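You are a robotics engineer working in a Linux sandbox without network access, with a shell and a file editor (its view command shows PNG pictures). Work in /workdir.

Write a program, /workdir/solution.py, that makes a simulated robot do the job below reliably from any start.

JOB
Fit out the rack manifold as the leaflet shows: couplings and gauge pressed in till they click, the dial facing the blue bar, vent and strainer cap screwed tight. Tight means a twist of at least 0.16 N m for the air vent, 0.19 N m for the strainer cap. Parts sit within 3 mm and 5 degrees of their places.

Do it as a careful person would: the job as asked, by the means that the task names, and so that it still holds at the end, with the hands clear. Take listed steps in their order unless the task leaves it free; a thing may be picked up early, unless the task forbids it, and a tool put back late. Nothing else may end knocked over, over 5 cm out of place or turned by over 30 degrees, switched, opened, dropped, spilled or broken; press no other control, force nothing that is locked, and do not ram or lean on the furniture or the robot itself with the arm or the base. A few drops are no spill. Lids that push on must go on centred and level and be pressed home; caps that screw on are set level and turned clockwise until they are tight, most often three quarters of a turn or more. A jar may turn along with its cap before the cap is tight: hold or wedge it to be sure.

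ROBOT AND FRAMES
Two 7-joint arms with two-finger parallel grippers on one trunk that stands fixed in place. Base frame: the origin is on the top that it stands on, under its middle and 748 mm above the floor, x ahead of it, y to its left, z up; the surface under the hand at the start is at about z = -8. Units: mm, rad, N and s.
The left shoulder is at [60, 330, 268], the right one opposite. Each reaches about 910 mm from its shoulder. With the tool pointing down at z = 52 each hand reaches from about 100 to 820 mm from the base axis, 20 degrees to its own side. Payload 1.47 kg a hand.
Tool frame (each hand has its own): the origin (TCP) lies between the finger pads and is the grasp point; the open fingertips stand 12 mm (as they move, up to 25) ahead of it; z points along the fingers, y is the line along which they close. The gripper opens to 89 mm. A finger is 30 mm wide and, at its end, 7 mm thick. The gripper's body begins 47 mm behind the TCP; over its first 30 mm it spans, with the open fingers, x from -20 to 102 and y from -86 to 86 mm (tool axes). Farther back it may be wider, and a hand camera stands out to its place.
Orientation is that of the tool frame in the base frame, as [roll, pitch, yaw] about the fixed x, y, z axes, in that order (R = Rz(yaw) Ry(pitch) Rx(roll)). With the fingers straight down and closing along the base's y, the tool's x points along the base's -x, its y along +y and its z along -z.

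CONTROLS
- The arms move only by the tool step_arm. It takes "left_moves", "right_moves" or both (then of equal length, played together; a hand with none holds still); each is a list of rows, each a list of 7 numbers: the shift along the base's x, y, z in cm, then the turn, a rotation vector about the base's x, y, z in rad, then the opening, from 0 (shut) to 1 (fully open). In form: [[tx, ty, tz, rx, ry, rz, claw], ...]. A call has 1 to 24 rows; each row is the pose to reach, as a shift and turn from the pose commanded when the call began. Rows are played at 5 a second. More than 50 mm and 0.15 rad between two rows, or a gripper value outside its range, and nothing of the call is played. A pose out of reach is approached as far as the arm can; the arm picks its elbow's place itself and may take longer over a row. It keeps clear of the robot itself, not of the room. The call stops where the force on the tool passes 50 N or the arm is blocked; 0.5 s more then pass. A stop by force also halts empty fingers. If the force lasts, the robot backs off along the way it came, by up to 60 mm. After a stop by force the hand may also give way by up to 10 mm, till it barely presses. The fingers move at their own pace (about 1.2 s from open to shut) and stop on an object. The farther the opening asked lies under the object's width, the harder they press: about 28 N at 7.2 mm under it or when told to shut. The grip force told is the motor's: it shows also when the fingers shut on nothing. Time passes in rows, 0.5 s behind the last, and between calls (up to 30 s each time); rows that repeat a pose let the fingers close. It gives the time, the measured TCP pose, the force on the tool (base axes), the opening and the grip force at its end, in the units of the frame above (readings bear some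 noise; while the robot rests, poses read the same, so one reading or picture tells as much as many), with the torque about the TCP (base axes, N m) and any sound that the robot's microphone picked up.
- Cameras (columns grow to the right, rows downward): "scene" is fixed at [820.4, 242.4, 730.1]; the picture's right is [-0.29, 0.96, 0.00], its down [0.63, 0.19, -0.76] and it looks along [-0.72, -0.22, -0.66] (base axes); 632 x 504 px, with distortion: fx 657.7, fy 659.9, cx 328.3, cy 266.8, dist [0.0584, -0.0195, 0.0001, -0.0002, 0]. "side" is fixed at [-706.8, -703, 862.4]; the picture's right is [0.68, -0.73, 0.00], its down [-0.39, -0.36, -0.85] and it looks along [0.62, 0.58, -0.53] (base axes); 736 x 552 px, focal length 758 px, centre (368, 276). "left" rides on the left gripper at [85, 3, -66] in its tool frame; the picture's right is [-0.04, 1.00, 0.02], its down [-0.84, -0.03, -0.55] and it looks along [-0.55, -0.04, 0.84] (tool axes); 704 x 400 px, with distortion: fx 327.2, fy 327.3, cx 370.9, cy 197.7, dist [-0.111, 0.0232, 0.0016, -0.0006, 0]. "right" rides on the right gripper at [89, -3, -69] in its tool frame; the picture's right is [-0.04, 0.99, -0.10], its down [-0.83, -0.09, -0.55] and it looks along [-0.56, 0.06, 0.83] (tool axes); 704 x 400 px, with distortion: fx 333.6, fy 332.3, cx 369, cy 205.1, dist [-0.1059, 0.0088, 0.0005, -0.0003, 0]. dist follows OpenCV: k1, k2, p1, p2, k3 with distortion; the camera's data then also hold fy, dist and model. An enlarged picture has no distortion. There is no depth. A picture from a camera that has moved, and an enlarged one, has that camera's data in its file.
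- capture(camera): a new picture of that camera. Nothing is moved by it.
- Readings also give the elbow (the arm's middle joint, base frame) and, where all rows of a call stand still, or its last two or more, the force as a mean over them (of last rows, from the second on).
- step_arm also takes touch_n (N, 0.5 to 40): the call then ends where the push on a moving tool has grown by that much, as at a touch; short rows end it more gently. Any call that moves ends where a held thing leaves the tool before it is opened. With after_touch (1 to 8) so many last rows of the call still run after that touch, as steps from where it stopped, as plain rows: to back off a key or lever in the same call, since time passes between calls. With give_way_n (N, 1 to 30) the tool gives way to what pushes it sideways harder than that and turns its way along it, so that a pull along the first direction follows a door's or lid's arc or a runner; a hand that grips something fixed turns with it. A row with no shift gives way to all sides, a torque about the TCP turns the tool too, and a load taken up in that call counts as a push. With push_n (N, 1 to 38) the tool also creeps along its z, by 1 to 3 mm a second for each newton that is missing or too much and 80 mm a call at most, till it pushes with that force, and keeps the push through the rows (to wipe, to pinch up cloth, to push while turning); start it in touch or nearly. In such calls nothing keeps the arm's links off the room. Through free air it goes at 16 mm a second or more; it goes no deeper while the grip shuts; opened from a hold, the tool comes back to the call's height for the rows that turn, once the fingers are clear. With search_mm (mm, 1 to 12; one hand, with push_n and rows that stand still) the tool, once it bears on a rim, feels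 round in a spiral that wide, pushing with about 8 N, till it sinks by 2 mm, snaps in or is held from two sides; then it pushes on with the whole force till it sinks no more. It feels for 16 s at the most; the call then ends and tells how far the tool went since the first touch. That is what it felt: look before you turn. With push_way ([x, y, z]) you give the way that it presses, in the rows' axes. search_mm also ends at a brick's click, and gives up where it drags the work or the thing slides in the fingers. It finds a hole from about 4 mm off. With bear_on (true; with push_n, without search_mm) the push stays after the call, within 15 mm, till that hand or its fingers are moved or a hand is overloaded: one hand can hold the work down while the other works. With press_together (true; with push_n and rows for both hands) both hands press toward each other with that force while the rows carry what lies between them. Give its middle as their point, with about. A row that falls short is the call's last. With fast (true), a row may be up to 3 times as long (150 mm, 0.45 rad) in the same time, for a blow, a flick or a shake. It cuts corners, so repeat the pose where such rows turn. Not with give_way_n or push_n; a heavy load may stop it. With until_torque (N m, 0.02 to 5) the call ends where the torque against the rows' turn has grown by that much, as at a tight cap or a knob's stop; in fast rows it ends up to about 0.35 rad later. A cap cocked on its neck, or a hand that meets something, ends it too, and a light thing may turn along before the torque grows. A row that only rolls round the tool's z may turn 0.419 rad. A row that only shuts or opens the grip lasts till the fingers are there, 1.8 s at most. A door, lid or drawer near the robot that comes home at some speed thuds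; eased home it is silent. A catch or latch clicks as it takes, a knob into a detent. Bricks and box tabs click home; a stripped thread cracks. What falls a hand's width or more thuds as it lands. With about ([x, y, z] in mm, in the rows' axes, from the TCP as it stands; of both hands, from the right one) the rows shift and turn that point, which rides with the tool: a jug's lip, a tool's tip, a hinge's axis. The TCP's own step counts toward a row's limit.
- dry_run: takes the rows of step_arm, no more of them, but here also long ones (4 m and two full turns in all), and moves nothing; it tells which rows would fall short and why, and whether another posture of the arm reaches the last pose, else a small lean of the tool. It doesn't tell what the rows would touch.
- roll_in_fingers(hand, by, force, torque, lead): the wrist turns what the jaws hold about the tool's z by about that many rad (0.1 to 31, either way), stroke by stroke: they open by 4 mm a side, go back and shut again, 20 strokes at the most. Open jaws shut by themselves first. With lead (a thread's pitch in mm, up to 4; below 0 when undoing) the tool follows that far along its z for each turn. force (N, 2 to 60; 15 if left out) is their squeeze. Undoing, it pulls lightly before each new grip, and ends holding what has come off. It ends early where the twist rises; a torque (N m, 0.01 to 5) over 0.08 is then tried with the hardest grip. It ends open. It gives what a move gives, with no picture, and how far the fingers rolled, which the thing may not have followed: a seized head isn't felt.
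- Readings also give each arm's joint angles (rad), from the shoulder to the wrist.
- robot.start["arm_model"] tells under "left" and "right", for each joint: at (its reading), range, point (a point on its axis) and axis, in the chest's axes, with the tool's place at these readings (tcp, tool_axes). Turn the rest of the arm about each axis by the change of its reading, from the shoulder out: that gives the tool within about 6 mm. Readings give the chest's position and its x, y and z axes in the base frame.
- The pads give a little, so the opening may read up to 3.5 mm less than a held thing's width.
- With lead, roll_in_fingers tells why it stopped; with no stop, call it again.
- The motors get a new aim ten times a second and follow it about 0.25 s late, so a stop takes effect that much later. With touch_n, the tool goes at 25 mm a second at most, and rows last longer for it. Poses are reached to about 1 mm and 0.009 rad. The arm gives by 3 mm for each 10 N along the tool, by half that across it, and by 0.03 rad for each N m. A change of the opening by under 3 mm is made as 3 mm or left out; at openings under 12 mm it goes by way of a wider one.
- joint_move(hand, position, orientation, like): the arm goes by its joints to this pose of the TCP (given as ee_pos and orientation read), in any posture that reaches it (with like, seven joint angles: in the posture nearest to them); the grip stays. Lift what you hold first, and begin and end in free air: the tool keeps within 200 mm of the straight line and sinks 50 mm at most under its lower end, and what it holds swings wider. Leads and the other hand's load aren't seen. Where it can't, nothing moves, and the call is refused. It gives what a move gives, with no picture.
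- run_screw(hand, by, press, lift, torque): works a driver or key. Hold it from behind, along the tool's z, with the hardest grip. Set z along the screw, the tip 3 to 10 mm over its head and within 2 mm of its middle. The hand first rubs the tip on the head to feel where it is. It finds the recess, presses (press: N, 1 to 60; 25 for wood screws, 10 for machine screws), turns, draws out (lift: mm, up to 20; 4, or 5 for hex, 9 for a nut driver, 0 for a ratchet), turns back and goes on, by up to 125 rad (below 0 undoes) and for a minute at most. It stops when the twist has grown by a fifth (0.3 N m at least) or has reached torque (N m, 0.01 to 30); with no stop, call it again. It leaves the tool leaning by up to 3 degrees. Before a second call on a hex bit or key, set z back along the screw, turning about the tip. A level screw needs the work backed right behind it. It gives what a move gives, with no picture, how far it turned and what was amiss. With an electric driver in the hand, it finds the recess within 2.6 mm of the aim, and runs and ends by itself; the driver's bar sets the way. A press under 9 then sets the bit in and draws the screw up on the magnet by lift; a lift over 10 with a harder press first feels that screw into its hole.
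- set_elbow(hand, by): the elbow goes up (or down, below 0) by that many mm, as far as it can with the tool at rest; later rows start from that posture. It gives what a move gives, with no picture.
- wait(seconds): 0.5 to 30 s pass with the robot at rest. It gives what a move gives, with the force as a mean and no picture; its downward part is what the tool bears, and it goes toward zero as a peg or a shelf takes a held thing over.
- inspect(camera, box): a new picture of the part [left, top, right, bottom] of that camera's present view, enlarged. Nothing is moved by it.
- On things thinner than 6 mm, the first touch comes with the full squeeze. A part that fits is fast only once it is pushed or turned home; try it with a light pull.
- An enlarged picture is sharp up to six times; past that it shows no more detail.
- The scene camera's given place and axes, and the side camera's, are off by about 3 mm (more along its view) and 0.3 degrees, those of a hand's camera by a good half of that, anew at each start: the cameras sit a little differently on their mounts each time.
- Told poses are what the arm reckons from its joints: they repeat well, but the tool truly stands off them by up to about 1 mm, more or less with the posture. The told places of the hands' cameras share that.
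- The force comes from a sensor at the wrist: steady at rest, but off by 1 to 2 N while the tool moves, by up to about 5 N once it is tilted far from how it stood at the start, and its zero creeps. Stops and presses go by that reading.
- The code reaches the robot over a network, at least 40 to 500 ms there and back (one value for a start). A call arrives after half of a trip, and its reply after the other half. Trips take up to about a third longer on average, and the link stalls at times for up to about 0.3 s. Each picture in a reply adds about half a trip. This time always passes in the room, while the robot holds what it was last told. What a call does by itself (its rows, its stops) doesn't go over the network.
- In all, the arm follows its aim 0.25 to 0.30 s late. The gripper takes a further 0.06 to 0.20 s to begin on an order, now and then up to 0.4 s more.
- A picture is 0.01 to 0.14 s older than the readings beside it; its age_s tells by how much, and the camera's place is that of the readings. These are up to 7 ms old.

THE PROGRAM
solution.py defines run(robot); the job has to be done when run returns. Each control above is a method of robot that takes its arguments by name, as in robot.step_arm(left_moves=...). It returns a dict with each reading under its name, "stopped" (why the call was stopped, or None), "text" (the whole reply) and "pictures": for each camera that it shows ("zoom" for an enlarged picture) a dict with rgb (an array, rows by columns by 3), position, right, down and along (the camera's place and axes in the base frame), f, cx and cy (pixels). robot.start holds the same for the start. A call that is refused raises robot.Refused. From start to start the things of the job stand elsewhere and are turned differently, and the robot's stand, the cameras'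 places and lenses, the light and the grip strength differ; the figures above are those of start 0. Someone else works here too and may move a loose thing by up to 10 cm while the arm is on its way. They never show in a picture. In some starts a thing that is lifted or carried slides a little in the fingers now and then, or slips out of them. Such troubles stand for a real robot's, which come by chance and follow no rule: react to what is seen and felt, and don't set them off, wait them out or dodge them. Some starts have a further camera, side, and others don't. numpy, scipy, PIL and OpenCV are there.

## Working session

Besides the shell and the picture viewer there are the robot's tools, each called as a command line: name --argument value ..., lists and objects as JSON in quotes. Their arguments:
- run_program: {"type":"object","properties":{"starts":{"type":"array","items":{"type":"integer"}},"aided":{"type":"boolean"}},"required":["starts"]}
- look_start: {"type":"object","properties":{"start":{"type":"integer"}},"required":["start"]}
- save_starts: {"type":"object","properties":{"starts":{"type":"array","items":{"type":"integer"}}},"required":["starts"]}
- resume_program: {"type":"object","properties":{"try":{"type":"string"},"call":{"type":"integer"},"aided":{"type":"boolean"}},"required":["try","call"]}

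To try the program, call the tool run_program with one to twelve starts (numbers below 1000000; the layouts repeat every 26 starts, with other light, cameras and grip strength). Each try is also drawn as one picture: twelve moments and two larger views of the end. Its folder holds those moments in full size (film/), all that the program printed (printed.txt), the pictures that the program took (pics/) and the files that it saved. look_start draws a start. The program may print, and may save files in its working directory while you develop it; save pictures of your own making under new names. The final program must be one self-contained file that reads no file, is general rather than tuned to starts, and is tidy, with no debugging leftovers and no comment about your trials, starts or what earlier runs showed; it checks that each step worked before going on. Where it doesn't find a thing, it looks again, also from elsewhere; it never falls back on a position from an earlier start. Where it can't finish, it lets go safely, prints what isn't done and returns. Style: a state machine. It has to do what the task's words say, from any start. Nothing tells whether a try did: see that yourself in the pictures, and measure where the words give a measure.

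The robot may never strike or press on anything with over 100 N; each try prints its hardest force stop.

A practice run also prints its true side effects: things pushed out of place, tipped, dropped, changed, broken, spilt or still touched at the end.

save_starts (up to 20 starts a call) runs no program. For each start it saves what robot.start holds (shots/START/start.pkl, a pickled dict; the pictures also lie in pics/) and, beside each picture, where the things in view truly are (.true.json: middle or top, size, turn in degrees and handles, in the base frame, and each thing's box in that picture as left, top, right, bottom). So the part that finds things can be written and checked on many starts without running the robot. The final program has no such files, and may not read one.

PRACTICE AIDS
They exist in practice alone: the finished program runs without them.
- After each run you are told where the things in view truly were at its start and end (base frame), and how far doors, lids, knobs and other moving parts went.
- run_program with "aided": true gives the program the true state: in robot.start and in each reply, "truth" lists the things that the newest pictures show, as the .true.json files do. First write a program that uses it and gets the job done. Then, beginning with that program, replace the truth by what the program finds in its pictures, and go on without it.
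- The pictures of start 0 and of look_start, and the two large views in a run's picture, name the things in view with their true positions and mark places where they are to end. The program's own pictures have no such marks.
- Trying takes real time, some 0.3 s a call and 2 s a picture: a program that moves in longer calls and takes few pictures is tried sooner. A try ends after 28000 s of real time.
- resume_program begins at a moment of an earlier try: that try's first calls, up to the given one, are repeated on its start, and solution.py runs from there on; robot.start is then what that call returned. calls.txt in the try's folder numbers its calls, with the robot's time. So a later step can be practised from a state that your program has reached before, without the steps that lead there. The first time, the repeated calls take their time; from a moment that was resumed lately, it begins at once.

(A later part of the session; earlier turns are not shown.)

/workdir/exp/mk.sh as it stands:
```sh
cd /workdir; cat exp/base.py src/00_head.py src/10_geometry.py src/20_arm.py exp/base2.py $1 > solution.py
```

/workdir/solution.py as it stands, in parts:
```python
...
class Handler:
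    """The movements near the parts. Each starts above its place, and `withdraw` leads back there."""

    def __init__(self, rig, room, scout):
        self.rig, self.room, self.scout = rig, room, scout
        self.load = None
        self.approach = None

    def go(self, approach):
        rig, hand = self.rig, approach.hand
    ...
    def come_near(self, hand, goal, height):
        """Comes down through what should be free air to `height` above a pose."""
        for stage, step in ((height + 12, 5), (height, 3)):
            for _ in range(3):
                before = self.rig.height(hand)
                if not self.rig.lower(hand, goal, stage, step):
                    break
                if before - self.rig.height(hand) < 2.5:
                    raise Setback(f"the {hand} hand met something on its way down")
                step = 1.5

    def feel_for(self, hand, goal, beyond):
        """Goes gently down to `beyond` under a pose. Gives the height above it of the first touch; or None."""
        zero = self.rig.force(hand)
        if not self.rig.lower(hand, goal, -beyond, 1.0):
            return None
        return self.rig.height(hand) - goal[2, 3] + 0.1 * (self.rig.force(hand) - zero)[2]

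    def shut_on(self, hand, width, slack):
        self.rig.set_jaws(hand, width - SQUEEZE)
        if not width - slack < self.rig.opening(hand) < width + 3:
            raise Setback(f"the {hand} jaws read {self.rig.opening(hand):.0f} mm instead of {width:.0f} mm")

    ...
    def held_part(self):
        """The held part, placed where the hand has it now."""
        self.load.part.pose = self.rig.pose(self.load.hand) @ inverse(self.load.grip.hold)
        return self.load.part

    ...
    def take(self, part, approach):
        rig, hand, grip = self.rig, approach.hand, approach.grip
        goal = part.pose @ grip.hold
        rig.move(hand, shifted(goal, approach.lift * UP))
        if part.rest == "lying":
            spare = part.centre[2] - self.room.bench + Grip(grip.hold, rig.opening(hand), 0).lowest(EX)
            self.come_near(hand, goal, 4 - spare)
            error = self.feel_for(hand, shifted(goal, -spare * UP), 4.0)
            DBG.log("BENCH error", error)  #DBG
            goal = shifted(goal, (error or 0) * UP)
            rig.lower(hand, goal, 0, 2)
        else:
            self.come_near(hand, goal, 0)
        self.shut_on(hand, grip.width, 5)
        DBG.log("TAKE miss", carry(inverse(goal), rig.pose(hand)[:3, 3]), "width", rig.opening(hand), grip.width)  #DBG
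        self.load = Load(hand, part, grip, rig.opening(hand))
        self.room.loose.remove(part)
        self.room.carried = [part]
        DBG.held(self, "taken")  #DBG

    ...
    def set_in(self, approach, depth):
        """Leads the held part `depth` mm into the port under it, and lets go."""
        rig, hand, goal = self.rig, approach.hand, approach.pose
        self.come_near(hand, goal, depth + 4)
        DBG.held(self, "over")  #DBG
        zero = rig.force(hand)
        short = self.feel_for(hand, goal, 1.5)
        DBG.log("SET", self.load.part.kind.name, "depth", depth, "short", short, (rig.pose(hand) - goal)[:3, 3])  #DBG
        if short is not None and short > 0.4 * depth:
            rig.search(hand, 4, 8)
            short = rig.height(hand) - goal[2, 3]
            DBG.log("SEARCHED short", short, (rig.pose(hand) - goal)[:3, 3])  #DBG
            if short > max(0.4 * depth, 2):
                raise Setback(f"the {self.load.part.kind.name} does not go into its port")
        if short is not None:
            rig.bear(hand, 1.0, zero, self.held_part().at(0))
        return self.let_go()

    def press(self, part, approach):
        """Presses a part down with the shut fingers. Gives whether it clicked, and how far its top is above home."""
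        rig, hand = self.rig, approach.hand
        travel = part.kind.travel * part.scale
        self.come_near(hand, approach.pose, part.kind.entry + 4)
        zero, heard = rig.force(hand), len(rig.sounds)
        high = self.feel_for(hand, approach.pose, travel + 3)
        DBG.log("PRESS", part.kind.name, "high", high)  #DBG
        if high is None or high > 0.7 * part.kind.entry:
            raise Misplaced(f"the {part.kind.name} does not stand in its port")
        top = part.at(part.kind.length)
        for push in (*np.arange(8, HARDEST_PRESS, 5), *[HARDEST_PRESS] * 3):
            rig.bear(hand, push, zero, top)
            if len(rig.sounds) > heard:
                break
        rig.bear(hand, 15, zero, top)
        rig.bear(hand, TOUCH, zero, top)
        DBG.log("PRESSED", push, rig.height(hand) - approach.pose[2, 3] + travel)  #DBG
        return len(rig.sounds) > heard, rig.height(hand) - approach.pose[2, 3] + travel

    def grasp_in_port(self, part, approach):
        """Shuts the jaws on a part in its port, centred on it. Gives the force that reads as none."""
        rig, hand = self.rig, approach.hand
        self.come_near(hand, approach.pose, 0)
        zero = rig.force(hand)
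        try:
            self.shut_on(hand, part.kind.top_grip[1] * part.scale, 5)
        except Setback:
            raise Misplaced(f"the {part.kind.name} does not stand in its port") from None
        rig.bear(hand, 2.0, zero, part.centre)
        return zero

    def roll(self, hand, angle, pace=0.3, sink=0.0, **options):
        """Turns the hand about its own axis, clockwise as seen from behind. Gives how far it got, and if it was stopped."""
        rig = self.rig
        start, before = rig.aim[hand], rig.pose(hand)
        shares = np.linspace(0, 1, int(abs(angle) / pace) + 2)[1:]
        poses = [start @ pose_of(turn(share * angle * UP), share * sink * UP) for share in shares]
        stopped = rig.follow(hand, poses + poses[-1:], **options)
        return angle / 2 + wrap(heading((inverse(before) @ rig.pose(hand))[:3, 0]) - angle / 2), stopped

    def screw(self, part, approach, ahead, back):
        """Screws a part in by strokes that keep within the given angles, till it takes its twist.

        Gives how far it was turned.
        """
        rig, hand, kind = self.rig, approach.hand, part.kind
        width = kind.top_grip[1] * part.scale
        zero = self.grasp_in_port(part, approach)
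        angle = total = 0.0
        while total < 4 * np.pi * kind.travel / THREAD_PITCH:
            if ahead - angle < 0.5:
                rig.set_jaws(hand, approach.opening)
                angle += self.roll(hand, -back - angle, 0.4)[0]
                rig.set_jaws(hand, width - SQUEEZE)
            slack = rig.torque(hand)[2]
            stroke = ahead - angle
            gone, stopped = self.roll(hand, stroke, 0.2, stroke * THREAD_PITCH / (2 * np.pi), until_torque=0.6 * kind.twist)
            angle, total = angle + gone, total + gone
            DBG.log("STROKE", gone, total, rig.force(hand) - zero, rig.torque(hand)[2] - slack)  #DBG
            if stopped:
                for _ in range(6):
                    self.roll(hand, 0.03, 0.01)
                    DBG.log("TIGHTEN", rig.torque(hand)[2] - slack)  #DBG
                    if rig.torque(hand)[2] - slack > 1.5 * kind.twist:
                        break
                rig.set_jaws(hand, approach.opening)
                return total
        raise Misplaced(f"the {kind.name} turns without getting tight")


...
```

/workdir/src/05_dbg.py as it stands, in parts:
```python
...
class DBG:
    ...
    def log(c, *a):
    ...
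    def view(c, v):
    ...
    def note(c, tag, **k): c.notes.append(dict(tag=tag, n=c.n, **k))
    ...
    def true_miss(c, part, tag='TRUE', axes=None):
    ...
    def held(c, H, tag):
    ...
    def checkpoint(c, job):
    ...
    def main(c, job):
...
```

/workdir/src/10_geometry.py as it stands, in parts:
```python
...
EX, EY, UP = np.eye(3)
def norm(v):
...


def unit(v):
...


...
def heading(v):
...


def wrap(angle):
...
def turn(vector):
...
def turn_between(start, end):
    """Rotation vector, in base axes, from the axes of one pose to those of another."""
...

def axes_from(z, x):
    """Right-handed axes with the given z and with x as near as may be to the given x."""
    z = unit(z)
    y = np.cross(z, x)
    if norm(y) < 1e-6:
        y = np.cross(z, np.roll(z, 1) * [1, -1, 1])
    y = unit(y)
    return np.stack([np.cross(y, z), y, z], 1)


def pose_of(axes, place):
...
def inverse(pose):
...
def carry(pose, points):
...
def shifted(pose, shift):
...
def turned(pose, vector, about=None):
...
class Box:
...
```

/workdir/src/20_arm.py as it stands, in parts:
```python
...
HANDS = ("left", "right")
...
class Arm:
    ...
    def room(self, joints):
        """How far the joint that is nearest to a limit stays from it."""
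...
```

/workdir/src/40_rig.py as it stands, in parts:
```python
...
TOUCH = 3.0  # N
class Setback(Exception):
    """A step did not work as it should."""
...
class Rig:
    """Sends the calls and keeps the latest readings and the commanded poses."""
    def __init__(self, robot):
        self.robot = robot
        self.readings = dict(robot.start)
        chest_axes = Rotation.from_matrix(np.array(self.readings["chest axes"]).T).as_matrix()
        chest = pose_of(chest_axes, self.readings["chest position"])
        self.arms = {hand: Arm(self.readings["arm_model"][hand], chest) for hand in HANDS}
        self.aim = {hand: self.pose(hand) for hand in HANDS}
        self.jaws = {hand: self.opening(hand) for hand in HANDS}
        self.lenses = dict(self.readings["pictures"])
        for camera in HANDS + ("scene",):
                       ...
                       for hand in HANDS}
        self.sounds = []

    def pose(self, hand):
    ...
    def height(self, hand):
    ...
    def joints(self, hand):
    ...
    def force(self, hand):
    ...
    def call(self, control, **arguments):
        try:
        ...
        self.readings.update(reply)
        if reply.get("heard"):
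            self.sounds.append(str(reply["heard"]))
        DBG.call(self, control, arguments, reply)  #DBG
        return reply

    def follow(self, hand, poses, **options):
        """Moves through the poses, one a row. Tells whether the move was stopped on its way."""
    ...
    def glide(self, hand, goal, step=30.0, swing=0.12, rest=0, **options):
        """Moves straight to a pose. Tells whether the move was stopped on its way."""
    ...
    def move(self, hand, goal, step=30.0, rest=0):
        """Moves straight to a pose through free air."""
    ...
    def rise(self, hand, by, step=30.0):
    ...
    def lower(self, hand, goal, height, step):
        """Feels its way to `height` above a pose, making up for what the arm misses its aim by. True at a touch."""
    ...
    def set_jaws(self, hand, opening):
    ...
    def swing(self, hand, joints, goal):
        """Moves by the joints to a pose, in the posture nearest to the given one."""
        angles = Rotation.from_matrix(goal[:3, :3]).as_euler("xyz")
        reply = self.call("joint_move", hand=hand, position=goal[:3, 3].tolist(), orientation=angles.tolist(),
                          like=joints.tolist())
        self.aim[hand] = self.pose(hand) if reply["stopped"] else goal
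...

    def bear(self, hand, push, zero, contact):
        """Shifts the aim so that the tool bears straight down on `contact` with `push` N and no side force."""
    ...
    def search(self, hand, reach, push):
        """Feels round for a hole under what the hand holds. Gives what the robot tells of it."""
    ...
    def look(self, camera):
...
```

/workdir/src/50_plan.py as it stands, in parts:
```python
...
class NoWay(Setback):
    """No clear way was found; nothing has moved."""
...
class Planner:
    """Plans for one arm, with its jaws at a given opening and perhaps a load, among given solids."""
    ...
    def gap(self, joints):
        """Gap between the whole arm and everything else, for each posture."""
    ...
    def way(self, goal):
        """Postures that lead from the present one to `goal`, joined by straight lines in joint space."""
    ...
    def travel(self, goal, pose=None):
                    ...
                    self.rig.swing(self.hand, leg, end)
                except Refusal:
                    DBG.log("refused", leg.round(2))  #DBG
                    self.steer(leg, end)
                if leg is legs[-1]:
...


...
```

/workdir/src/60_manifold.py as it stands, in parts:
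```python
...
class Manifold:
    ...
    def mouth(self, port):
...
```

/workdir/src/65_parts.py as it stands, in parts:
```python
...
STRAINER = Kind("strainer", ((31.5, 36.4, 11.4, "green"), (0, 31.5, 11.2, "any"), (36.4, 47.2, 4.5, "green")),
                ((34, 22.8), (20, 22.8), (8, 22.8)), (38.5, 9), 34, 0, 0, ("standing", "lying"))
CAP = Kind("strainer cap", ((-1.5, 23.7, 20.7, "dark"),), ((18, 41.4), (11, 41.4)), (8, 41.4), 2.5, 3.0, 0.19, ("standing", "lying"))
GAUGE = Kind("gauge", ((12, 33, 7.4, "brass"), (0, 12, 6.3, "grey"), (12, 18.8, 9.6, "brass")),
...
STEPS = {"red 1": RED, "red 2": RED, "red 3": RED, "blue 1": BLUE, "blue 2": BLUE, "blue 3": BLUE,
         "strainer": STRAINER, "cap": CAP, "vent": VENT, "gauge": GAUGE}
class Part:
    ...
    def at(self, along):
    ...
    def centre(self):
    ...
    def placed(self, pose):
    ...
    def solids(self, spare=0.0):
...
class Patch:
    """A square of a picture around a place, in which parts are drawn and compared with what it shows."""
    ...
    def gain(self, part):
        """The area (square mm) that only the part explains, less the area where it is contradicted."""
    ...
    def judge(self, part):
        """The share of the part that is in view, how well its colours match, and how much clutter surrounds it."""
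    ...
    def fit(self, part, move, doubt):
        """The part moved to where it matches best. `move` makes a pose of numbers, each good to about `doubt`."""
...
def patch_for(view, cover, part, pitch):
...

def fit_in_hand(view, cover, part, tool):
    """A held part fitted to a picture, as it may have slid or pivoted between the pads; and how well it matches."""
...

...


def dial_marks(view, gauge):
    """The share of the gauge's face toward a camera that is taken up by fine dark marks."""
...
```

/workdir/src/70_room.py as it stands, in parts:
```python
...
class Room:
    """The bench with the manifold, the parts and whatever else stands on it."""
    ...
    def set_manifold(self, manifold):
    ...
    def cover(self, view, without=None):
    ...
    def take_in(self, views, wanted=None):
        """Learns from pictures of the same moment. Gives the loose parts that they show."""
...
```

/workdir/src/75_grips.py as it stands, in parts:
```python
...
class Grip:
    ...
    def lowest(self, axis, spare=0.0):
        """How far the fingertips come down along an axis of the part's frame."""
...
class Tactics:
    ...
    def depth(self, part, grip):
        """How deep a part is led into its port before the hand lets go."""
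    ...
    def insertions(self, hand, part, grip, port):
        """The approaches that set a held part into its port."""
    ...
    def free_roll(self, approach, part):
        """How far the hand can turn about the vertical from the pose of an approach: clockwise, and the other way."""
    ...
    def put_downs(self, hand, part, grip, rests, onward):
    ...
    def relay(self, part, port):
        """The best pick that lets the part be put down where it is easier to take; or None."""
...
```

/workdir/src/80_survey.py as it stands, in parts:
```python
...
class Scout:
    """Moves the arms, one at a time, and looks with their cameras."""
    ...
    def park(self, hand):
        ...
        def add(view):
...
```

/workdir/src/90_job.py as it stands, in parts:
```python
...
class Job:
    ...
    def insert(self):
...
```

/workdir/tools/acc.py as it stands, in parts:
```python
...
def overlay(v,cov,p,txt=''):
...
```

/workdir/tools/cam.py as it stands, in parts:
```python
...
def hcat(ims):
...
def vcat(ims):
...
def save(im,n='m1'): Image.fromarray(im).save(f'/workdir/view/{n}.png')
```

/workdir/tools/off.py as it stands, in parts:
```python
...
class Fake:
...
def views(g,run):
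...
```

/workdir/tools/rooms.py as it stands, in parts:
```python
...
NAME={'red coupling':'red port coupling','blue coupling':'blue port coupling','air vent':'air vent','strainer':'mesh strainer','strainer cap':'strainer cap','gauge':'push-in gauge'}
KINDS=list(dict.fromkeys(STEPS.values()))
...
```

View /workdir/runs/029_start2/film.png

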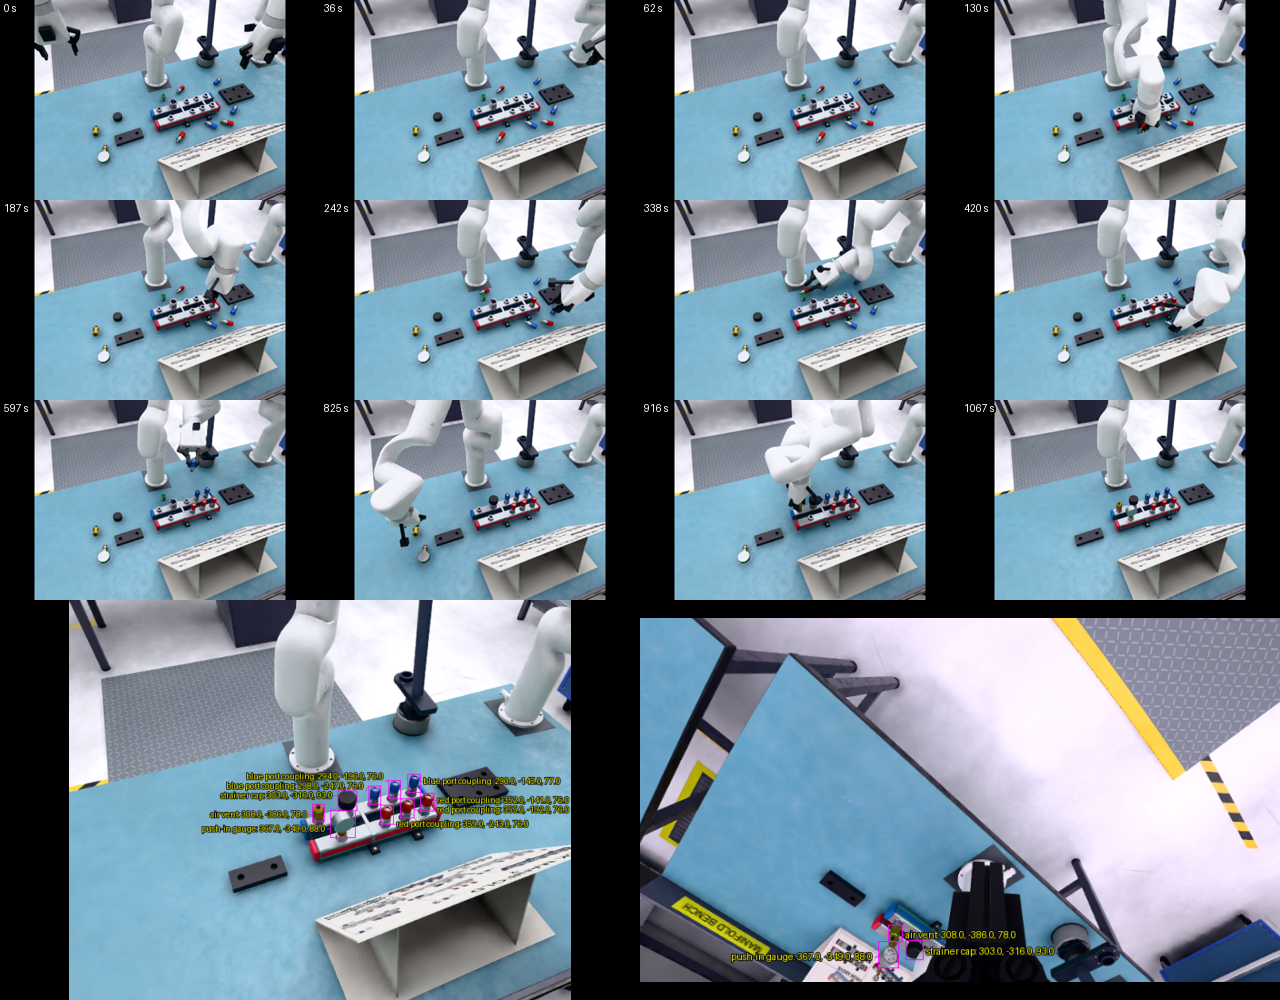

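```bash
cd /workdir && mkdir -p bak && cp -r src bak/src_029 && python3 - <<'E'
import re
def sub(f,a,b,n=1):
    s=open(f).read(); assert s.count(a)>=1,(f,a); open(f,'w').write(s.replace(a,b) if n==0 else s.replace(a,b,n))
sub('src/10_geometry.py','''def axes_from(z, x):''','''def roll_pitch_yaw(pose):
    yaw = heading(pose[:3, 0])
    rest = turn(-yaw * UP) @ pose[:3, :3]
    return [heading([rest[1, 1], -rest[1, 2]]), heading([rest[0, 0], -rest[2, 0]]), yaw]


def axes_from(z, x):''')
sub('src/40_rig.py','''        angles = Rotation.from_matrix(goal[:3, :3]).as_euler("xyz")
        reply = self.call("joint_move", hand=hand, position=goal[:3, 3].tolist(), orientation=angles.tolist(),
''','''        reply = self.call("joint_move", hand=hand, position=goal[:3, 3].tolist(), orientation=roll_pitch_yaw(goal),
''')
sub('src/40_rig.py','''        self.sounds = []
''','''        self.clicked = False
''')
sub('src/40_rig.py','''        if reply.get("heard"):
            self.sounds.append(str(reply["heard"]))
''','''        self.clicked |= any(word in str(reply.get("heard")) for word in ("snap", "click"))
''')
sub('src/50_plan.py','''                except Refusal:
                    DBG.log("refused", leg.round(2))  #DBG
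''','''                except Refusal:
                    DBG.log("refused", leg.round(2), __import__("sys").exc_info()[1])  #DBG
''')
sub('src/65_parts.py','''(8, 41.4), 2.5, 3.0, 0.19''','''(8, 41.4), 1.5, 3.2, 0.19''')
s=open('src/65_parts.py').read()
i=s.index('def fit_in_hand'); j=s.index('def dial_marks')
s=s[:i]+'''def slip_seen(view, cover, part, tool):
    """How far a hand's camera sees a part off its place between the pads, and how well it matches there."""
    across = unit(np.cross(tool[:3, 1], part.centre - view.eye))

    def slide(held, numbers):
        return shifted(held.pose, numbers[0] * across)

    patch = Patch(view, cover, part.centre, 70, 1.5)
    found = max((part.placed(slide(part, [shift])) for shift in range(-16, 17, 4)),
                key=lambda guess: patch.gain(guess) - 4 * norm(guess.centre - part.centre))
    for pitch in (1.2, 0.6):
        patch = patch_for(view, cover, found, pitch)
        found = patch.fit(found, slide, np.array([3.0]))
    return (found.centre - part.centre) @ across, patch.judge(found)[1]


'''+s[j:]
open('src/65_parts.py','w').write(s)
E
cat > tools/held.py <<'E'
import sys; sys.path.insert(0,'/workdir/tools')
from acc import *
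ims=[]
only=[a[2:] for a in sys.argv[1:] if a.startswith('k=')]
for run in [a for a in sys.argv[1:] if '=' not in a]:
    vs,no=views(g,run); r=[n for n in no if n['tag']=='check'][0]; M=Manifold(*r['numbers']); room=Room(Rig(Fake(2))); room.set_manifold(M); V={v.n:v for v in vs}
    for b in r['leaflet']: B=Box.__new__(Box); B.__dict__.update(b); room.leaflet.append(B)
    for v in vs: v.bench_tones=r['tones'][v.camera]
    for n in no:
        if n['tag']!='held' or (only and not any(o in n['kind'] for o in only)): continue
        v=V[n['n']]; K=[k for k in KINDS if k.name==n['kind']][0]; p=Part(K,M.scale,n['pose']); T=n['tool']; room.in_ports={k:Part(STEPS[k],M.scale,q) for k,q in n['ports'].items()}
        cov=room.cover(v); d,m=slip_seen(v,cov,p,T); ts=[t for t in v.truth if t['name']==NAME[K.name]]
        t=min(ts,key=lambda t:norm(t['centre']-p.centre)) if ts else None; s=unit(p.centre-v.eye); B=np.array([np.cross(T[:3,1],s),s]).T
        print(n['n'],n['what'][:5],K.name[:12],'across %.1f match %.2f'%(d,m),'true(across,depth)',t and ((t['centre']-p.centre)@B).round(1),t and t['tilt'])
        ims.append(overlay(v,cov,p.placed(shifted(p.pose,d*B[:,0])),str(n['n'])))
save(vcat([hcat(ims[i:i+9]) for i in range(0,min(len(ims),36),9)]))
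E
rm -f view/*; python3 tools/held.py 029
```

```text
53 taken red coupling across -0.7 match 0.72 true(across,depth) [-1.3  1.1] 90
58 above red coupling across 0.6 match 0.61 true(across,depth) [-0.1  1.4] 0
61 over red coupling across -0.4 match 0.73 true(across,depth) [0.4 0.8] 0
116 taken red coupling across -1.0 match 0.79 true(across,depth) [ 0.7 -0.6] 90
121 above red coupling across -0.5 match 0.85 true(across,depth) [ 1.4 -0.5] 0
124 over red coupling across -1.5 match 0.87 true(across,depth) [ 0.5 -1. ] 0
159 taken red coupling across 0.5 match 0.84 true(across,depth) [1.3 0.2] 90
164 above red coupling across 1.3 match 0.60 true(across,depth) [ 1.3 -1. ] 2
167 over red coupling across 0.1 match 0.80 true(across,depth) [1.6 0.4] 1
199 taken blue couplin across -0.3 match 0.94 true(across,depth) [ 0.7 -1.1] 90
203 above blue couplin across 1.6 match 0.84 true(across,depth) [ 1.1 -1.3] 0
206 over blue couplin across 2.1 match 0.82 true(across,depth) [ 1.6 -0.7] 0
235 taken blue couplin across 0.0 match 0.85 true(across,depth) [-0.5  1.4] 90
241 above blue couplin across -0.3 match 0.84 true(across,depth) [-0.1  2.2] 0
244 over blue couplin across -0.6 match 0.84 true(across,depth) [-0.5  1. ] 0
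276 taken blue couplin across -0.5 match 0.83 true(across,depth) [-0.8  0.9] 90
280 above blue couplin across -1.7 match 0.81 true(across,depth) [-1.2  0.6] 1
283 over blue couplin across -1.4 match 0.82 true(across,depth) [-1.1  0.5] 1
311 taken strainer across 1.7 match 0.73 true(across,depth) [0.9 0.6] 1
314 above strainer across 2.3 match 0.89 true(across,depth) [0.4 0.4] 1
317 over strainer across 2.5 match 0.90 true(across,depth) [1.2 0.5] 1
339 taken strainer cap across 0.8 match 0.91 true(across,depth) [-0.   1.6] 0
345 above strainer cap across 0.8 match 0.91 true(across,depth) [0.6 1.1] 0
348 over strainer cap across 0.3 match 0.93 true(across,depth) [0.7 1. ] 0
390 taken air vent across -1.9 match 0.64 true(across,depth) [ 0.2 -2.3] 90
395 above air vent across 1.7 match 0.67 true(across,depth) [-0.4 -1.9] 0
398 over air vent across 0.0 match 0.75 true(across,depth) [ 0.5 -1.3] 0
454 taken gauge across -1.6 match 1.19 true(across,depth) [-0.8  1.4] 90
458 above gauge across -0.4 match 1.17 true(across,depth) [-1.   1.7] 0
461 over gauge across -1.6 match 1.17 true(across,depth) [-1.   2.1] 0
```

```bash
cd /workdir && cat > src/85_hands.py <<'E'
# ----------------------------------------------------------------------------
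# Taking, setting and fastening
# ----------------------------------------------------------------------------
SQUEEZE = 12.0  # how far under a part's width the jaws are told to shut
LIGHT_PUSH = 6.0  # N
HARDEST_PRESS = 42.0  # N
THREAD_PITCH = 1.2
LARGEST_SLIP = 4.5


class Misplaced(Setback):
    """The part in hand of the job is not where it was taken to be."""


@dataclass
class Load:
    hand: str
    part: Part
    grip: Grip
    opening: float  # as it read when the part was taken


class Handler:
    """The movements near the parts. Each starts above its place, and `withdraw` leads back there."""

    def __init__(self, rig, room, scout):
        self.rig, self.room, self.scout = rig, room, scout
        self.load = None
        self.approach = None

    def go(self, approach):
        rig, hand = self.rig, approach.hand
        self.approach = approach
        if self.load:
            balls = self.load.part.placed(inverse(self.load.grip.hold)).balls() + [0, 0, 0, 6]
            self.scout.go(hand, approach.posture, approach.above, balls)
            return
        planner = Planner(rig, hand, self.room.solids(), approach.opening)
        if abs(rig.jaws[hand] - approach.opening) > 0.5 and planner.gap(rig.joints(hand)[None])[0] > 3:
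            rig.set_jaws(hand, approach.opening)
        self.scout.go(hand, approach.posture, approach.above)
        if abs(rig.opening(hand) - approach.opening) > 2:
            rig.set_jaws(hand, approach.opening)

    def withdraw(self, gently=False):
        """Lifts the hand straight up to where its approach began. Tells whether nothing held it back."""
        hand, above = self.approach.hand, self.approach.above
        offset = (above - self.rig.aim[hand])[:3, 3]
        if norm(offset[:2]) < 25 and offset[2] > 2:
            goal = shifted(self.rig.aim[hand], offset[2] * UP)
            if not gently:
                self.rig.move(hand, goal, step=15)
            elif self.rig.glide(hand, goal, step=2, touch_n=2 * LIGHT_PUSH):
                return False
        self.approach = None
        return True

    def come_near(self, hand, goal, height):
        """Comes down through what should be free air to `height` above a pose."""
        for stage, step in ((height + 12, 5), (height, 3)):
            for _ in range(3):
                before = self.rig.height(hand)
                if not self.rig.lower(hand, goal, stage, step):
                    break
                if before - self.rig.height(hand) < 2.5:
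                    raise Misplaced(f"the {hand} hand met something on its way down")
                step = 1.5

    def feel_for(self, hand, goal, beyond):
        """Goes gently down to `beyond` under a pose. Gives the height above it of the first touch; or None."""
        zero = self.rig.force(hand)
        if not self.rig.lower(hand, goal, -beyond, 1.0):
            return None
        return self.rig.height(hand) - goal[2, 3] + 0.1 * (self.rig.force(hand) - zero)[2]

    def shut_on(self, hand, width):
        self.rig.set_jaws(hand, width - SQUEEZE)
        if not width - 5 < self.rig.opening(hand) < width + 3:
            raise Misplaced(f"the {hand} jaws read {self.rig.opening(hand):.0f} mm instead of {width:.0f} mm")

    def note_load(self, hand, part, grip):
        self.load = Load(hand, part, grip, self.rig.opening(hand))
        self.room.forget(part)
        self.room.carried.append(part)

    def held_part(self):
        """The held part, placed where the hand has it now."""
        self.load.part.pose = self.rig.pose(self.load.hand) @ inverse(self.load.grip.hold)
        return self.load.part

    def forget_load(self):
        self.room.forget(self.held_part())
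        self.load = None

    def holds(self):
        """Whether the jaws still bear on something."""
        return self.rig.opening(self.load.hand) > self.rig.jaws[self.load.hand] + 2.5

    def check_load(self):
        """Makes sure, by the jaws and by the hand's camera, that the load sits as it should."""
        hand, part = self.load.hand, self.held_part()
        if abs(self.rig.opening(hand) - self.load.opening) > 3:
            raise Setback(f"the {part.kind.name} has slipped")
        view = self.rig.look(hand)
        slip, match = slip_seen(view, self.room.cover(view), part, self.rig.pose(hand))
        DBG.held(self, "slip %.1f match %.2f" % (slip, match))  #DBG
        if abs(slip) > LARGEST_SLIP:
            raise Setback(f"the {part.kind.name} sits {abs(slip):.0f} mm off in the fingers")

    def take(self, part, approach):
        """Shuts the jaws on a loose part. For a lying one, the fingertips first feel where the bench is."""
        rig, hand, grip = self.rig, approach.hand, approach.grip
        goal = part.pose @ grip.hold
        rig.move(hand, shifted(goal, approach.lift * UP))
        if part.rest == "lying":
            spare = part.centre[2] - self.room.bench + Grip(grip.hold, rig.opening(hand), 0).lowest(EX)
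            self.come_near(hand, goal, 4 - spare)
            error = self.feel_for(hand, shifted(goal, -spare * UP), 4.0)
            DBG.log("BENCH error", error)  #DBG
            rig.lower(hand, goal, error or 0, 2)
        else:
            self.come_near(hand, goal, 0)
        self.shut_on(hand, grip.width)
        DBG.log("TAKE miss", carry(inverse(goal), rig.pose(hand)[:3, 3]), "width", rig.opening(hand), grip.width)  #DBG
        self.note_load(hand, part, grip)

    def let_go(self):
        hand, opening = self.load.hand, self.rig.opening(self.load.hand)
        self.forget_load()
        self.rig.set_jaws(hand, opening + 3)
        self.rig.set_jaws(hand, max(opening + 7, self.approach.opening))

    def put_down(self, approach):
        hand = approach.hand
        if not self.rig.lower(hand, approach.pose, 25, 5) and not self.rig.lower(hand, approach.pose, 4, 2):
            self.feel_for(hand, approach.pose, 4.0)
        elif self.rig.height(hand) > approach.pose[2, 3] + 4:
            self.feel_for(hand, approach.pose, 4.0)
        self.let_go()

    def sink(self, hand, goal, zero):
        """Lets the held part sink as far as a light push takes it. Gives how far the hand stays above `goal`."""
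        rig = self.rig
        for _ in range(10):
            before = rig.height(hand)
            rig.bear(hand, LIGHT_PUSH, zero, self.held_part().at(0))
            short, push = rig.height(hand) - goal[2, 3], (rig.force(hand) - zero)[2]
            DBG.log("SINK", short, rig.force(hand) - zero, (rig.pose(hand) - goal)[:2, 3])  #DBG
            if short < -4 or (before - rig.height(hand) < 0.35 and push > 0.65 * LIGHT_PUSH):
                break
            if short > 8 and push < TOUCH:
                rig.glide(hand, shifted(rig.aim[hand], -short * UP), 1.5, touch_n=TOUCH)
        return short

    def stays_in(self, hand, zero, contact):
        """Tries what the jaws hold with a light pull."""
        start = self.rig.aim[hand]
        self.rig.bear(hand, -LIGHT_PUSH, zero, contact)
        pull = (zero - self.rig.force(hand))[2]
        DBG.log("PULL", pull)  #DBG
        self.rig.glide(hand, start, step=2.5, rest=2)
        return pull > 0.4 * LIGHT_PUSH

    def set_in(self, approach, depth):
        """Leads the held part `depth` mm into the port under it, and lets go."""
        rig, hand, goal, kind = self.rig, approach.hand, approach.pose, self.load.part.kind
        self.come_near(hand, goal, depth + 8)
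        self.check_load()
        zero, rig.clicked = rig.force(hand), False
        short = self.feel_for(hand, goal, 3.0)
        DBG.log("SET", kind.name, "depth", depth, "short", short, (rig.pose(hand) - goal)[:3, 3])  #DBG
        for reach in (0, 4, 7):
            if reach:
                rig.search(hand, reach, 8)
                DBG.log("SEARCHED", (rig.pose(hand) - goal)[:3, 3])  #DBG
            short = self.sink(hand, goal, zero)
            if not self.holds():
                raise Setback(f"the {kind.name} has slipped")
            if short < max(0.4 * depth, 3) and (not kind.twist or self.stays_in(hand, zero, self.held_part().at(0))):
                break
        else:
            raise Setback(f"the {kind.name} does not go into its port")
        rig.bear(hand, 1.0, zero, self.held_part().at(0))
        self.let_go()

    def press(self, part, approach):
        """Presses a part down with the shut fingers till it clicks. Gives how far its top is then above home."""
        rig, hand = self.rig, approach.hand
        travel = part.kind.travel * part.scale
        self.come_near(hand, approach.pose, part.kind.entry + 2)
        zero = rig.force(hand)
        high = self.feel_for(hand, approach.pose, travel + 3)
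        DBG.log("PRESS", part.kind.name, "high", high)  #DBG
        if high is None or high > 0.7 * part.kind.entry:
            raise Misplaced(f"the {part.kind.name} does not stand in its port")
        top = part.at(part.kind.length)
        for push in (*np.arange(10, HARDEST_PRESS, 4), *[HARDEST_PRESS] * 3):
            rig.bear(hand, push, zero, top)
            if rig.clicked:
                break
        rig.bear(hand, 15, zero, top)
        rig.bear(hand, TOUCH, zero, top)
        DBG.log("PRESSED", push, rig.height(hand) - approach.pose[2, 3] + travel)  #DBG
        return rig.height(hand) - approach.pose[2, 3] + travel

    def grasp_in_port(self, part, approach):
        """Shuts the jaws on a part in its port, centred on it. Gives the force that reads as none."""
        rig, hand = self.rig, approach.hand
        self.come_near(hand, approach.pose, 0)
        zero = rig.force(hand)
        self.shut_on(hand, approach.grip.width)
        rig.bear(hand, 2.0, zero, part.centre)
        return zero

    def roll(self, hand, angle, pace=0.3, sink=0.0, **options):
        """Turns the hand about its own axis, clockwise as seen from behind. Gives how far it got, and if it was stopped."""
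        rig = self.rig
        start, before = rig.aim[hand], rig.pose(hand)
        shares = np.linspace(0, 1, int(abs(angle) / pace) + 2)[1:]
        poses = [start @ pose_of(turn(share * angle * UP), share * sink * UP) for share in shares]
        stopped = rig.follow(hand, poses + poses[-1:] * 2, **options)
        return angle / 2 + wrap(heading((inverse(before) @ rig.pose(hand))[:3, 0]) - angle / 2), stopped

    def tighten(self, hand, twist, slack, room_to_turn):
        """Turns on in small steps till the torque is well over `twist`. Gives how far it turned and the torque."""
        angle = torque = 0.0
        for _ in range(12):
            step = np.clip(1.6 * twist - torque, 0.03, 0.08)
            if torque > 1.5 * twist or angle + step > room_to_turn:
                break
            self.roll(hand, step, 0.02)
            angle, torque = angle + step, self.rig.torque(hand)[2] - slack
            DBG.log("TIGHTEN", angle, torque)  #DBG
        return angle, torque

    def screw(self, part, approach, ahead, back):
        """Screws a part in, by strokes that keep within the given angles, till it takes its twist."""
        rig, hand, kind = self.rig, approach.hand, part.kind
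        slack = rig.torque(hand)[2]
        zero = self.grasp_in_port(part, approach)
        angle = total = 0.0
        while total < 3.5 * np.pi * kind.travel / THREAD_PITCH:
            if ahead - angle < min(0.8, (ahead + back) / 2):
                rig.set_jaws(hand, approach.opening)
                angle += self.roll(hand, -back - angle, 0.4)[0]
                slack = rig.torque(hand)[2]
                self.shut_on(hand, approach.grip.width)
            if norm(rig.force(hand) - zero) > LIGHT_PUSH:
                rig.bear(hand, 2.0, zero, part.centre)
            stroke = ahead - angle
            gone, stopped = self.roll(hand, stroke, 0.2, stroke * THREAD_PITCH / (2 * np.pi), until_torque=0.6 * kind.twist)
            DBG.log("STROKE", gone, total + gone, rig.force(hand) - zero, rig.torque(hand)[2] - slack)  #DBG
            more, torque = self.tighten(hand, kind.twist, slack, stroke - gone) if stopped else (0, 0)
            angle, total = angle + gone + more, total + max(gone + more, 0.3)
            if torque > 1.2 * kind.twist:
                DBG.log("SCREWED", total)  #DBG
                rig.set_jaws(hand, approach.opening)
                return
        raise Misplaced(f"the {kind.name} turns without getting tight")
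E
cat > src/90_job.py <<'E'
# ----------------------------------------------------------------------------
# The job
# ----------------------------------------------------------------------------
MOST_SETBACKS = 9  # for each step


class Job:
    """A state machine: each state is a method that returns the next state."""

    def __init__(self, robot):
        self.rig = Rig(robot)
        self.room = Room(self.rig)
        self.scout = Scout(self.rig, self.room)
        self.tactics = Tactics(self.rig, self.room)
        self.handler = Handler(self.rig, self.room, self.scout)
        self.done = set()
        self.setbacks = {port: [] for port in (None, *STEPS)}
        self.port = None  # of the present step
        self.part = None  # that is being worked on
        self.plan = None
        self.to_move_early = []

    def run(self):
        state = self.survey
        while state:
            DBG.log("STATE", state.__name__, self.port)  #DBG
            try:
                state = state()
            except Setback as setback:
                DBG.log("SETBACK", type(setback).__name__, setback)  #DBG
                self.setbacks[self.port].append(setback)
                hopeless = len(self.setbacks[self.port]) > MOST_SETBACKS + 3
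                state = None if state == self.finish else self.finish if hopeless else self.recover
        for port in STEPS:
            if port not in self.done:
                reasons = self.setbacks[port] or self.setbacks[self.port]
                print(f"Not done: {port} ({reasons[-1]})")

    def survey(self):
        for hand in HANDS:
            self.rig.jaws[hand] = 0
            self.rig.rise(hand, max(0, 380 - self.rig.height(hand)))
        self.scout.survey()
        self.to_move_early = [part for part in self.room.loose if self.tactics.will_be_hemmed_in(part)]
        DBG.note("room", numbers=self.room.manifold.numbers, corr=self.rig.corrections, tones=self.rig.bench_tones)  #DBG
        return self.choose

    def choose(self):
        """Settles the next step, and the part and the grip for it."""
        DBG.checkpoint(self)  #DBG
        room = self.room
        ports = [port for port in STEPS if port not in self.done and len(self.setbacks[port]) < MOST_SETBACKS
                 and (port != "cap" or "strainer" in self.done)]
        if not ports:
            return self.finish
        self.port = ports[0]
        if self.port in room.in_ports:
            self.part = room.in_ports[self.port]
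            return self.fasten
        if not any(part.kind is STEPS[self.port] for part in room.loose):
            self.part = room.seated(self.port)
            return self.find
        self.plan = None
        while self.to_move_early and not self.plan:
            part = self.to_move_early.pop()
            self.plan = self.tactics.relay(part) if part in room.loose else None
        self.plan = self.plan or self.tactics.plan_for(self.port)
        if not self.plan:
            raise Setback(f"no hand can get at the {STEPS[self.port].name}")
        self.part = self.plan.part
        DBG.log("PLAN", self.part.kind.name, self.part.centre, self.part.rest, self.plan.pick.hand, self.plan.port, "cost", self.plan.cost, "z", self.plan.pick.grip.hold[:3, 2], "x", self.plan.pick.grip.hold[:3, 0], "open", self.plan.pick.opening)  #DBG
        return self.pick

    def find(self):
        """Looks for a part that is not where it was taken to be: in its port, around that place, then all over."""
        kind, room = self.part.kind, self.room
        room.forget(self.part)
        if kind is STEPS[self.port] and norm(self.part.centre - room.manifold.mouth(self.port)) < 120:
            part = self.scout.look_into(self.port)
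            if part:
                self.part = room.in_ports[self.port] = part
                return self.retake
        if not self.scout.look_for(kind, self.part.centre):
            raise Setback(f"the {kind.name} was not found")
        return self.choose

    def pick(self):
        part, approach = self.part, self.plan.pick
        self.handler.go(approach)
        self.room.take_in([self.rig.look(approach.hand)], part.kind)
        DBG.true_miss(part)  #DBG
        pose = part.pose @ approach.grip.hold
        if part not in self.room.loose:
            raise Misplaced(f"the {part.kind.name} is not where it was")
        if norm((pose - approach.pose)[:3, 3]) > 8 or norm(turn_between(pose, approach.pose)) > 0.2:
            raise Setback(f"the {part.kind.name} has moved")
        self.handler.take(part, approach)
        self.handler.withdraw()
        return self.insert if self.plan.port else self.put_down

    def retake(self):
        """Takes a part out of its port again to set it in anew, unless it stays there at a light pull."""
        part, handler = self.part, self.handler
        approach = self.go(self.tactics.grasps_in_port(part, 16))
        zero = handler.grasp_in_port(part, approach)
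        if handler.stays_in(approach.hand, zero, part.centre):
            self.rig.set_jaws(approach.hand, approach.opening)
            handler.withdraw()
            return self.fasten
        handler.note_load(approach.hand, part, approach.grip)
        return self.insert if handler.withdraw(gently=True) else self.leave_in_port

    def put_down(self):
        """Lays the held part on a free place of the bench, from where it is easy to take."""
        load = self.handler.load
        rests, onward = self.tactics.rests(load.part)
        approach = self.go(self.tactics.put_downs(load.hand, load.part, load.grip, rests, onward))
        self.handler.put_down(approach)
        self.part.pose = rests[approach.index].pose
        self.room.loose.append(self.part)
        self.handler.withdraw()
        shown = self.room.take_in([self.rig.look(approach.hand)], self.part.kind)
        DBG.true_miss(self.part)  #DBG
        return self.choose if self.part in shown else self.find

    def insert(self):
        load = self.handler.load
        approach = self.go(self.tactics.insertions(load.hand, load.part, load.grip, self.port))
        self.handler.check_load()
        self.handler.set_in(approach, self.tactics.depth(load.part, load.grip))
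        return self.leave_in_port

    def leave_in_port(self):
        if self.handler.load:
            self.handler.let_go()
        self.part = self.room.in_ports[self.port] = self.room.seated(self.port, heading(self.part.pose[:3, 0]))
        hand = self.handler.approach.hand  #DBG
        self.handler.withdraw()
        DBG.peek(self.rig, hand, self.part)  #DBG
        return self.fasten

    def fasten(self):
        kind = self.part.kind
        if kind is STRAINER:
            return self.step_done
        return self.screw if kind.twist else self.face_dial if kind.head else self.press

    def press(self):
        high = self.handler.press(self.part, self.go(self.tactics.presses(self.part)))
        self.handler.withdraw()
        if not self.rig.clicked or high > 2.5:
            raise Misplaced(f"the {self.part.kind.name} did not click home")
        return self.step_done

    def screw(self):
        def strokes(approach):
            return np.minimum(self.tactics.free_roll(approach, self.part), 2.2)

        approaches = [way for way in self.tactics.grasps_in_port(self.part, 10)[:10] if strokes(way).sum() > 0.4]
        approach = self.go(sorted(approaches, key=lambda way: way.cost + 6 / strokes(way).sum()))
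        self.handler.screw(self.part, approach, *strokes(approach))
        self.handler.withdraw()
        return self.step_done

    def face_dial(self):
        """Sees on which face of the gauge the dial is, and turns that face toward the blue bar."""
        part, handler = self.part, self.handler
        wanted = heading(-self.room.manifold.pose[:3, 1])
        for turns_made in range(5):
            if not self.scout.sees_dial_in_front(part):
                part.pose = turned(part.pose, np.pi * UP)
            angle = wrap(heading(part.pose[:3, 0]) - wanted)
            DBG.log("DIAL off", angle)  #DBG
            if turns_made and abs(angle) < 0.02:
                return self.press
            turns = self.tactics.turns_in_port(part, angle)
            approach = self.go(list(turns))
            handler.grasp_in_port(part, approach)
            handler.roll(approach.hand, turns[approach] + turn_between(approach.pose, self.rig.pose(approach.hand))[2], 0.15)
            facing = (self.rig.pose(approach.hand) @ inverse(approach.grip.hold))[:3, 0]
            part.pose = self.room.seated(self.port, heading(facing)).pose
            self.rig.set_jaws(approach.hand, approach.opening)
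            handler.withdraw()
        raise Setback("the dial does not face the blue bar")

    def step_done(self):
        part = self.part
        part.pose = shifted(part.pose, -part.kind.travel * part.scale * UP)
        DBG.peek(self.rig, min(HANDS, key=lambda hand: norm(self.rig.pose(hand)[:3, 3] - part.centre)), part)  #DBG
        self.done.add(self.port)
        return self.choose

    def recover(self):
        """Gets the hand clear after a setback."""
        handler = self.handler
        if not self.port:
            return self.survey if len(self.setbacks[None]) < 3 else self.finish
        lost = isinstance(self.setbacks[self.port][-1], Misplaced)
        if handler.load and not handler.holds():
            handler.forget_load()
            lost = True
        if handler.approach:
            self.tactics.failed.append(handler.approach)
            if not handler.load:
                self.rig.set_jaws(handler.approach.hand, handler.approach.opening)
            if not handler.withdraw(gently=bool(handler.load)):
                return self.leave_in_port
        return self.put_down if handler.load else self.find if lost else self.choose

    def finish(self):
        for hand in HANDS:
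            self.scout.park(hand)
        return None

    def go(self, approaches):
        """Brings a hand to the first of the approaches to which there is a clear way."""
        for approach in approaches[:5]:
            try:
                self.handler.go(approach)
            except NoWay:
                continue
            return approach
        raise NoWay("no hand can get there")


def run(robot):
    if 1: return DBG.main(Job(robot))  #DBG
    Job(robot).run()
E
```

```text
(no output)
```

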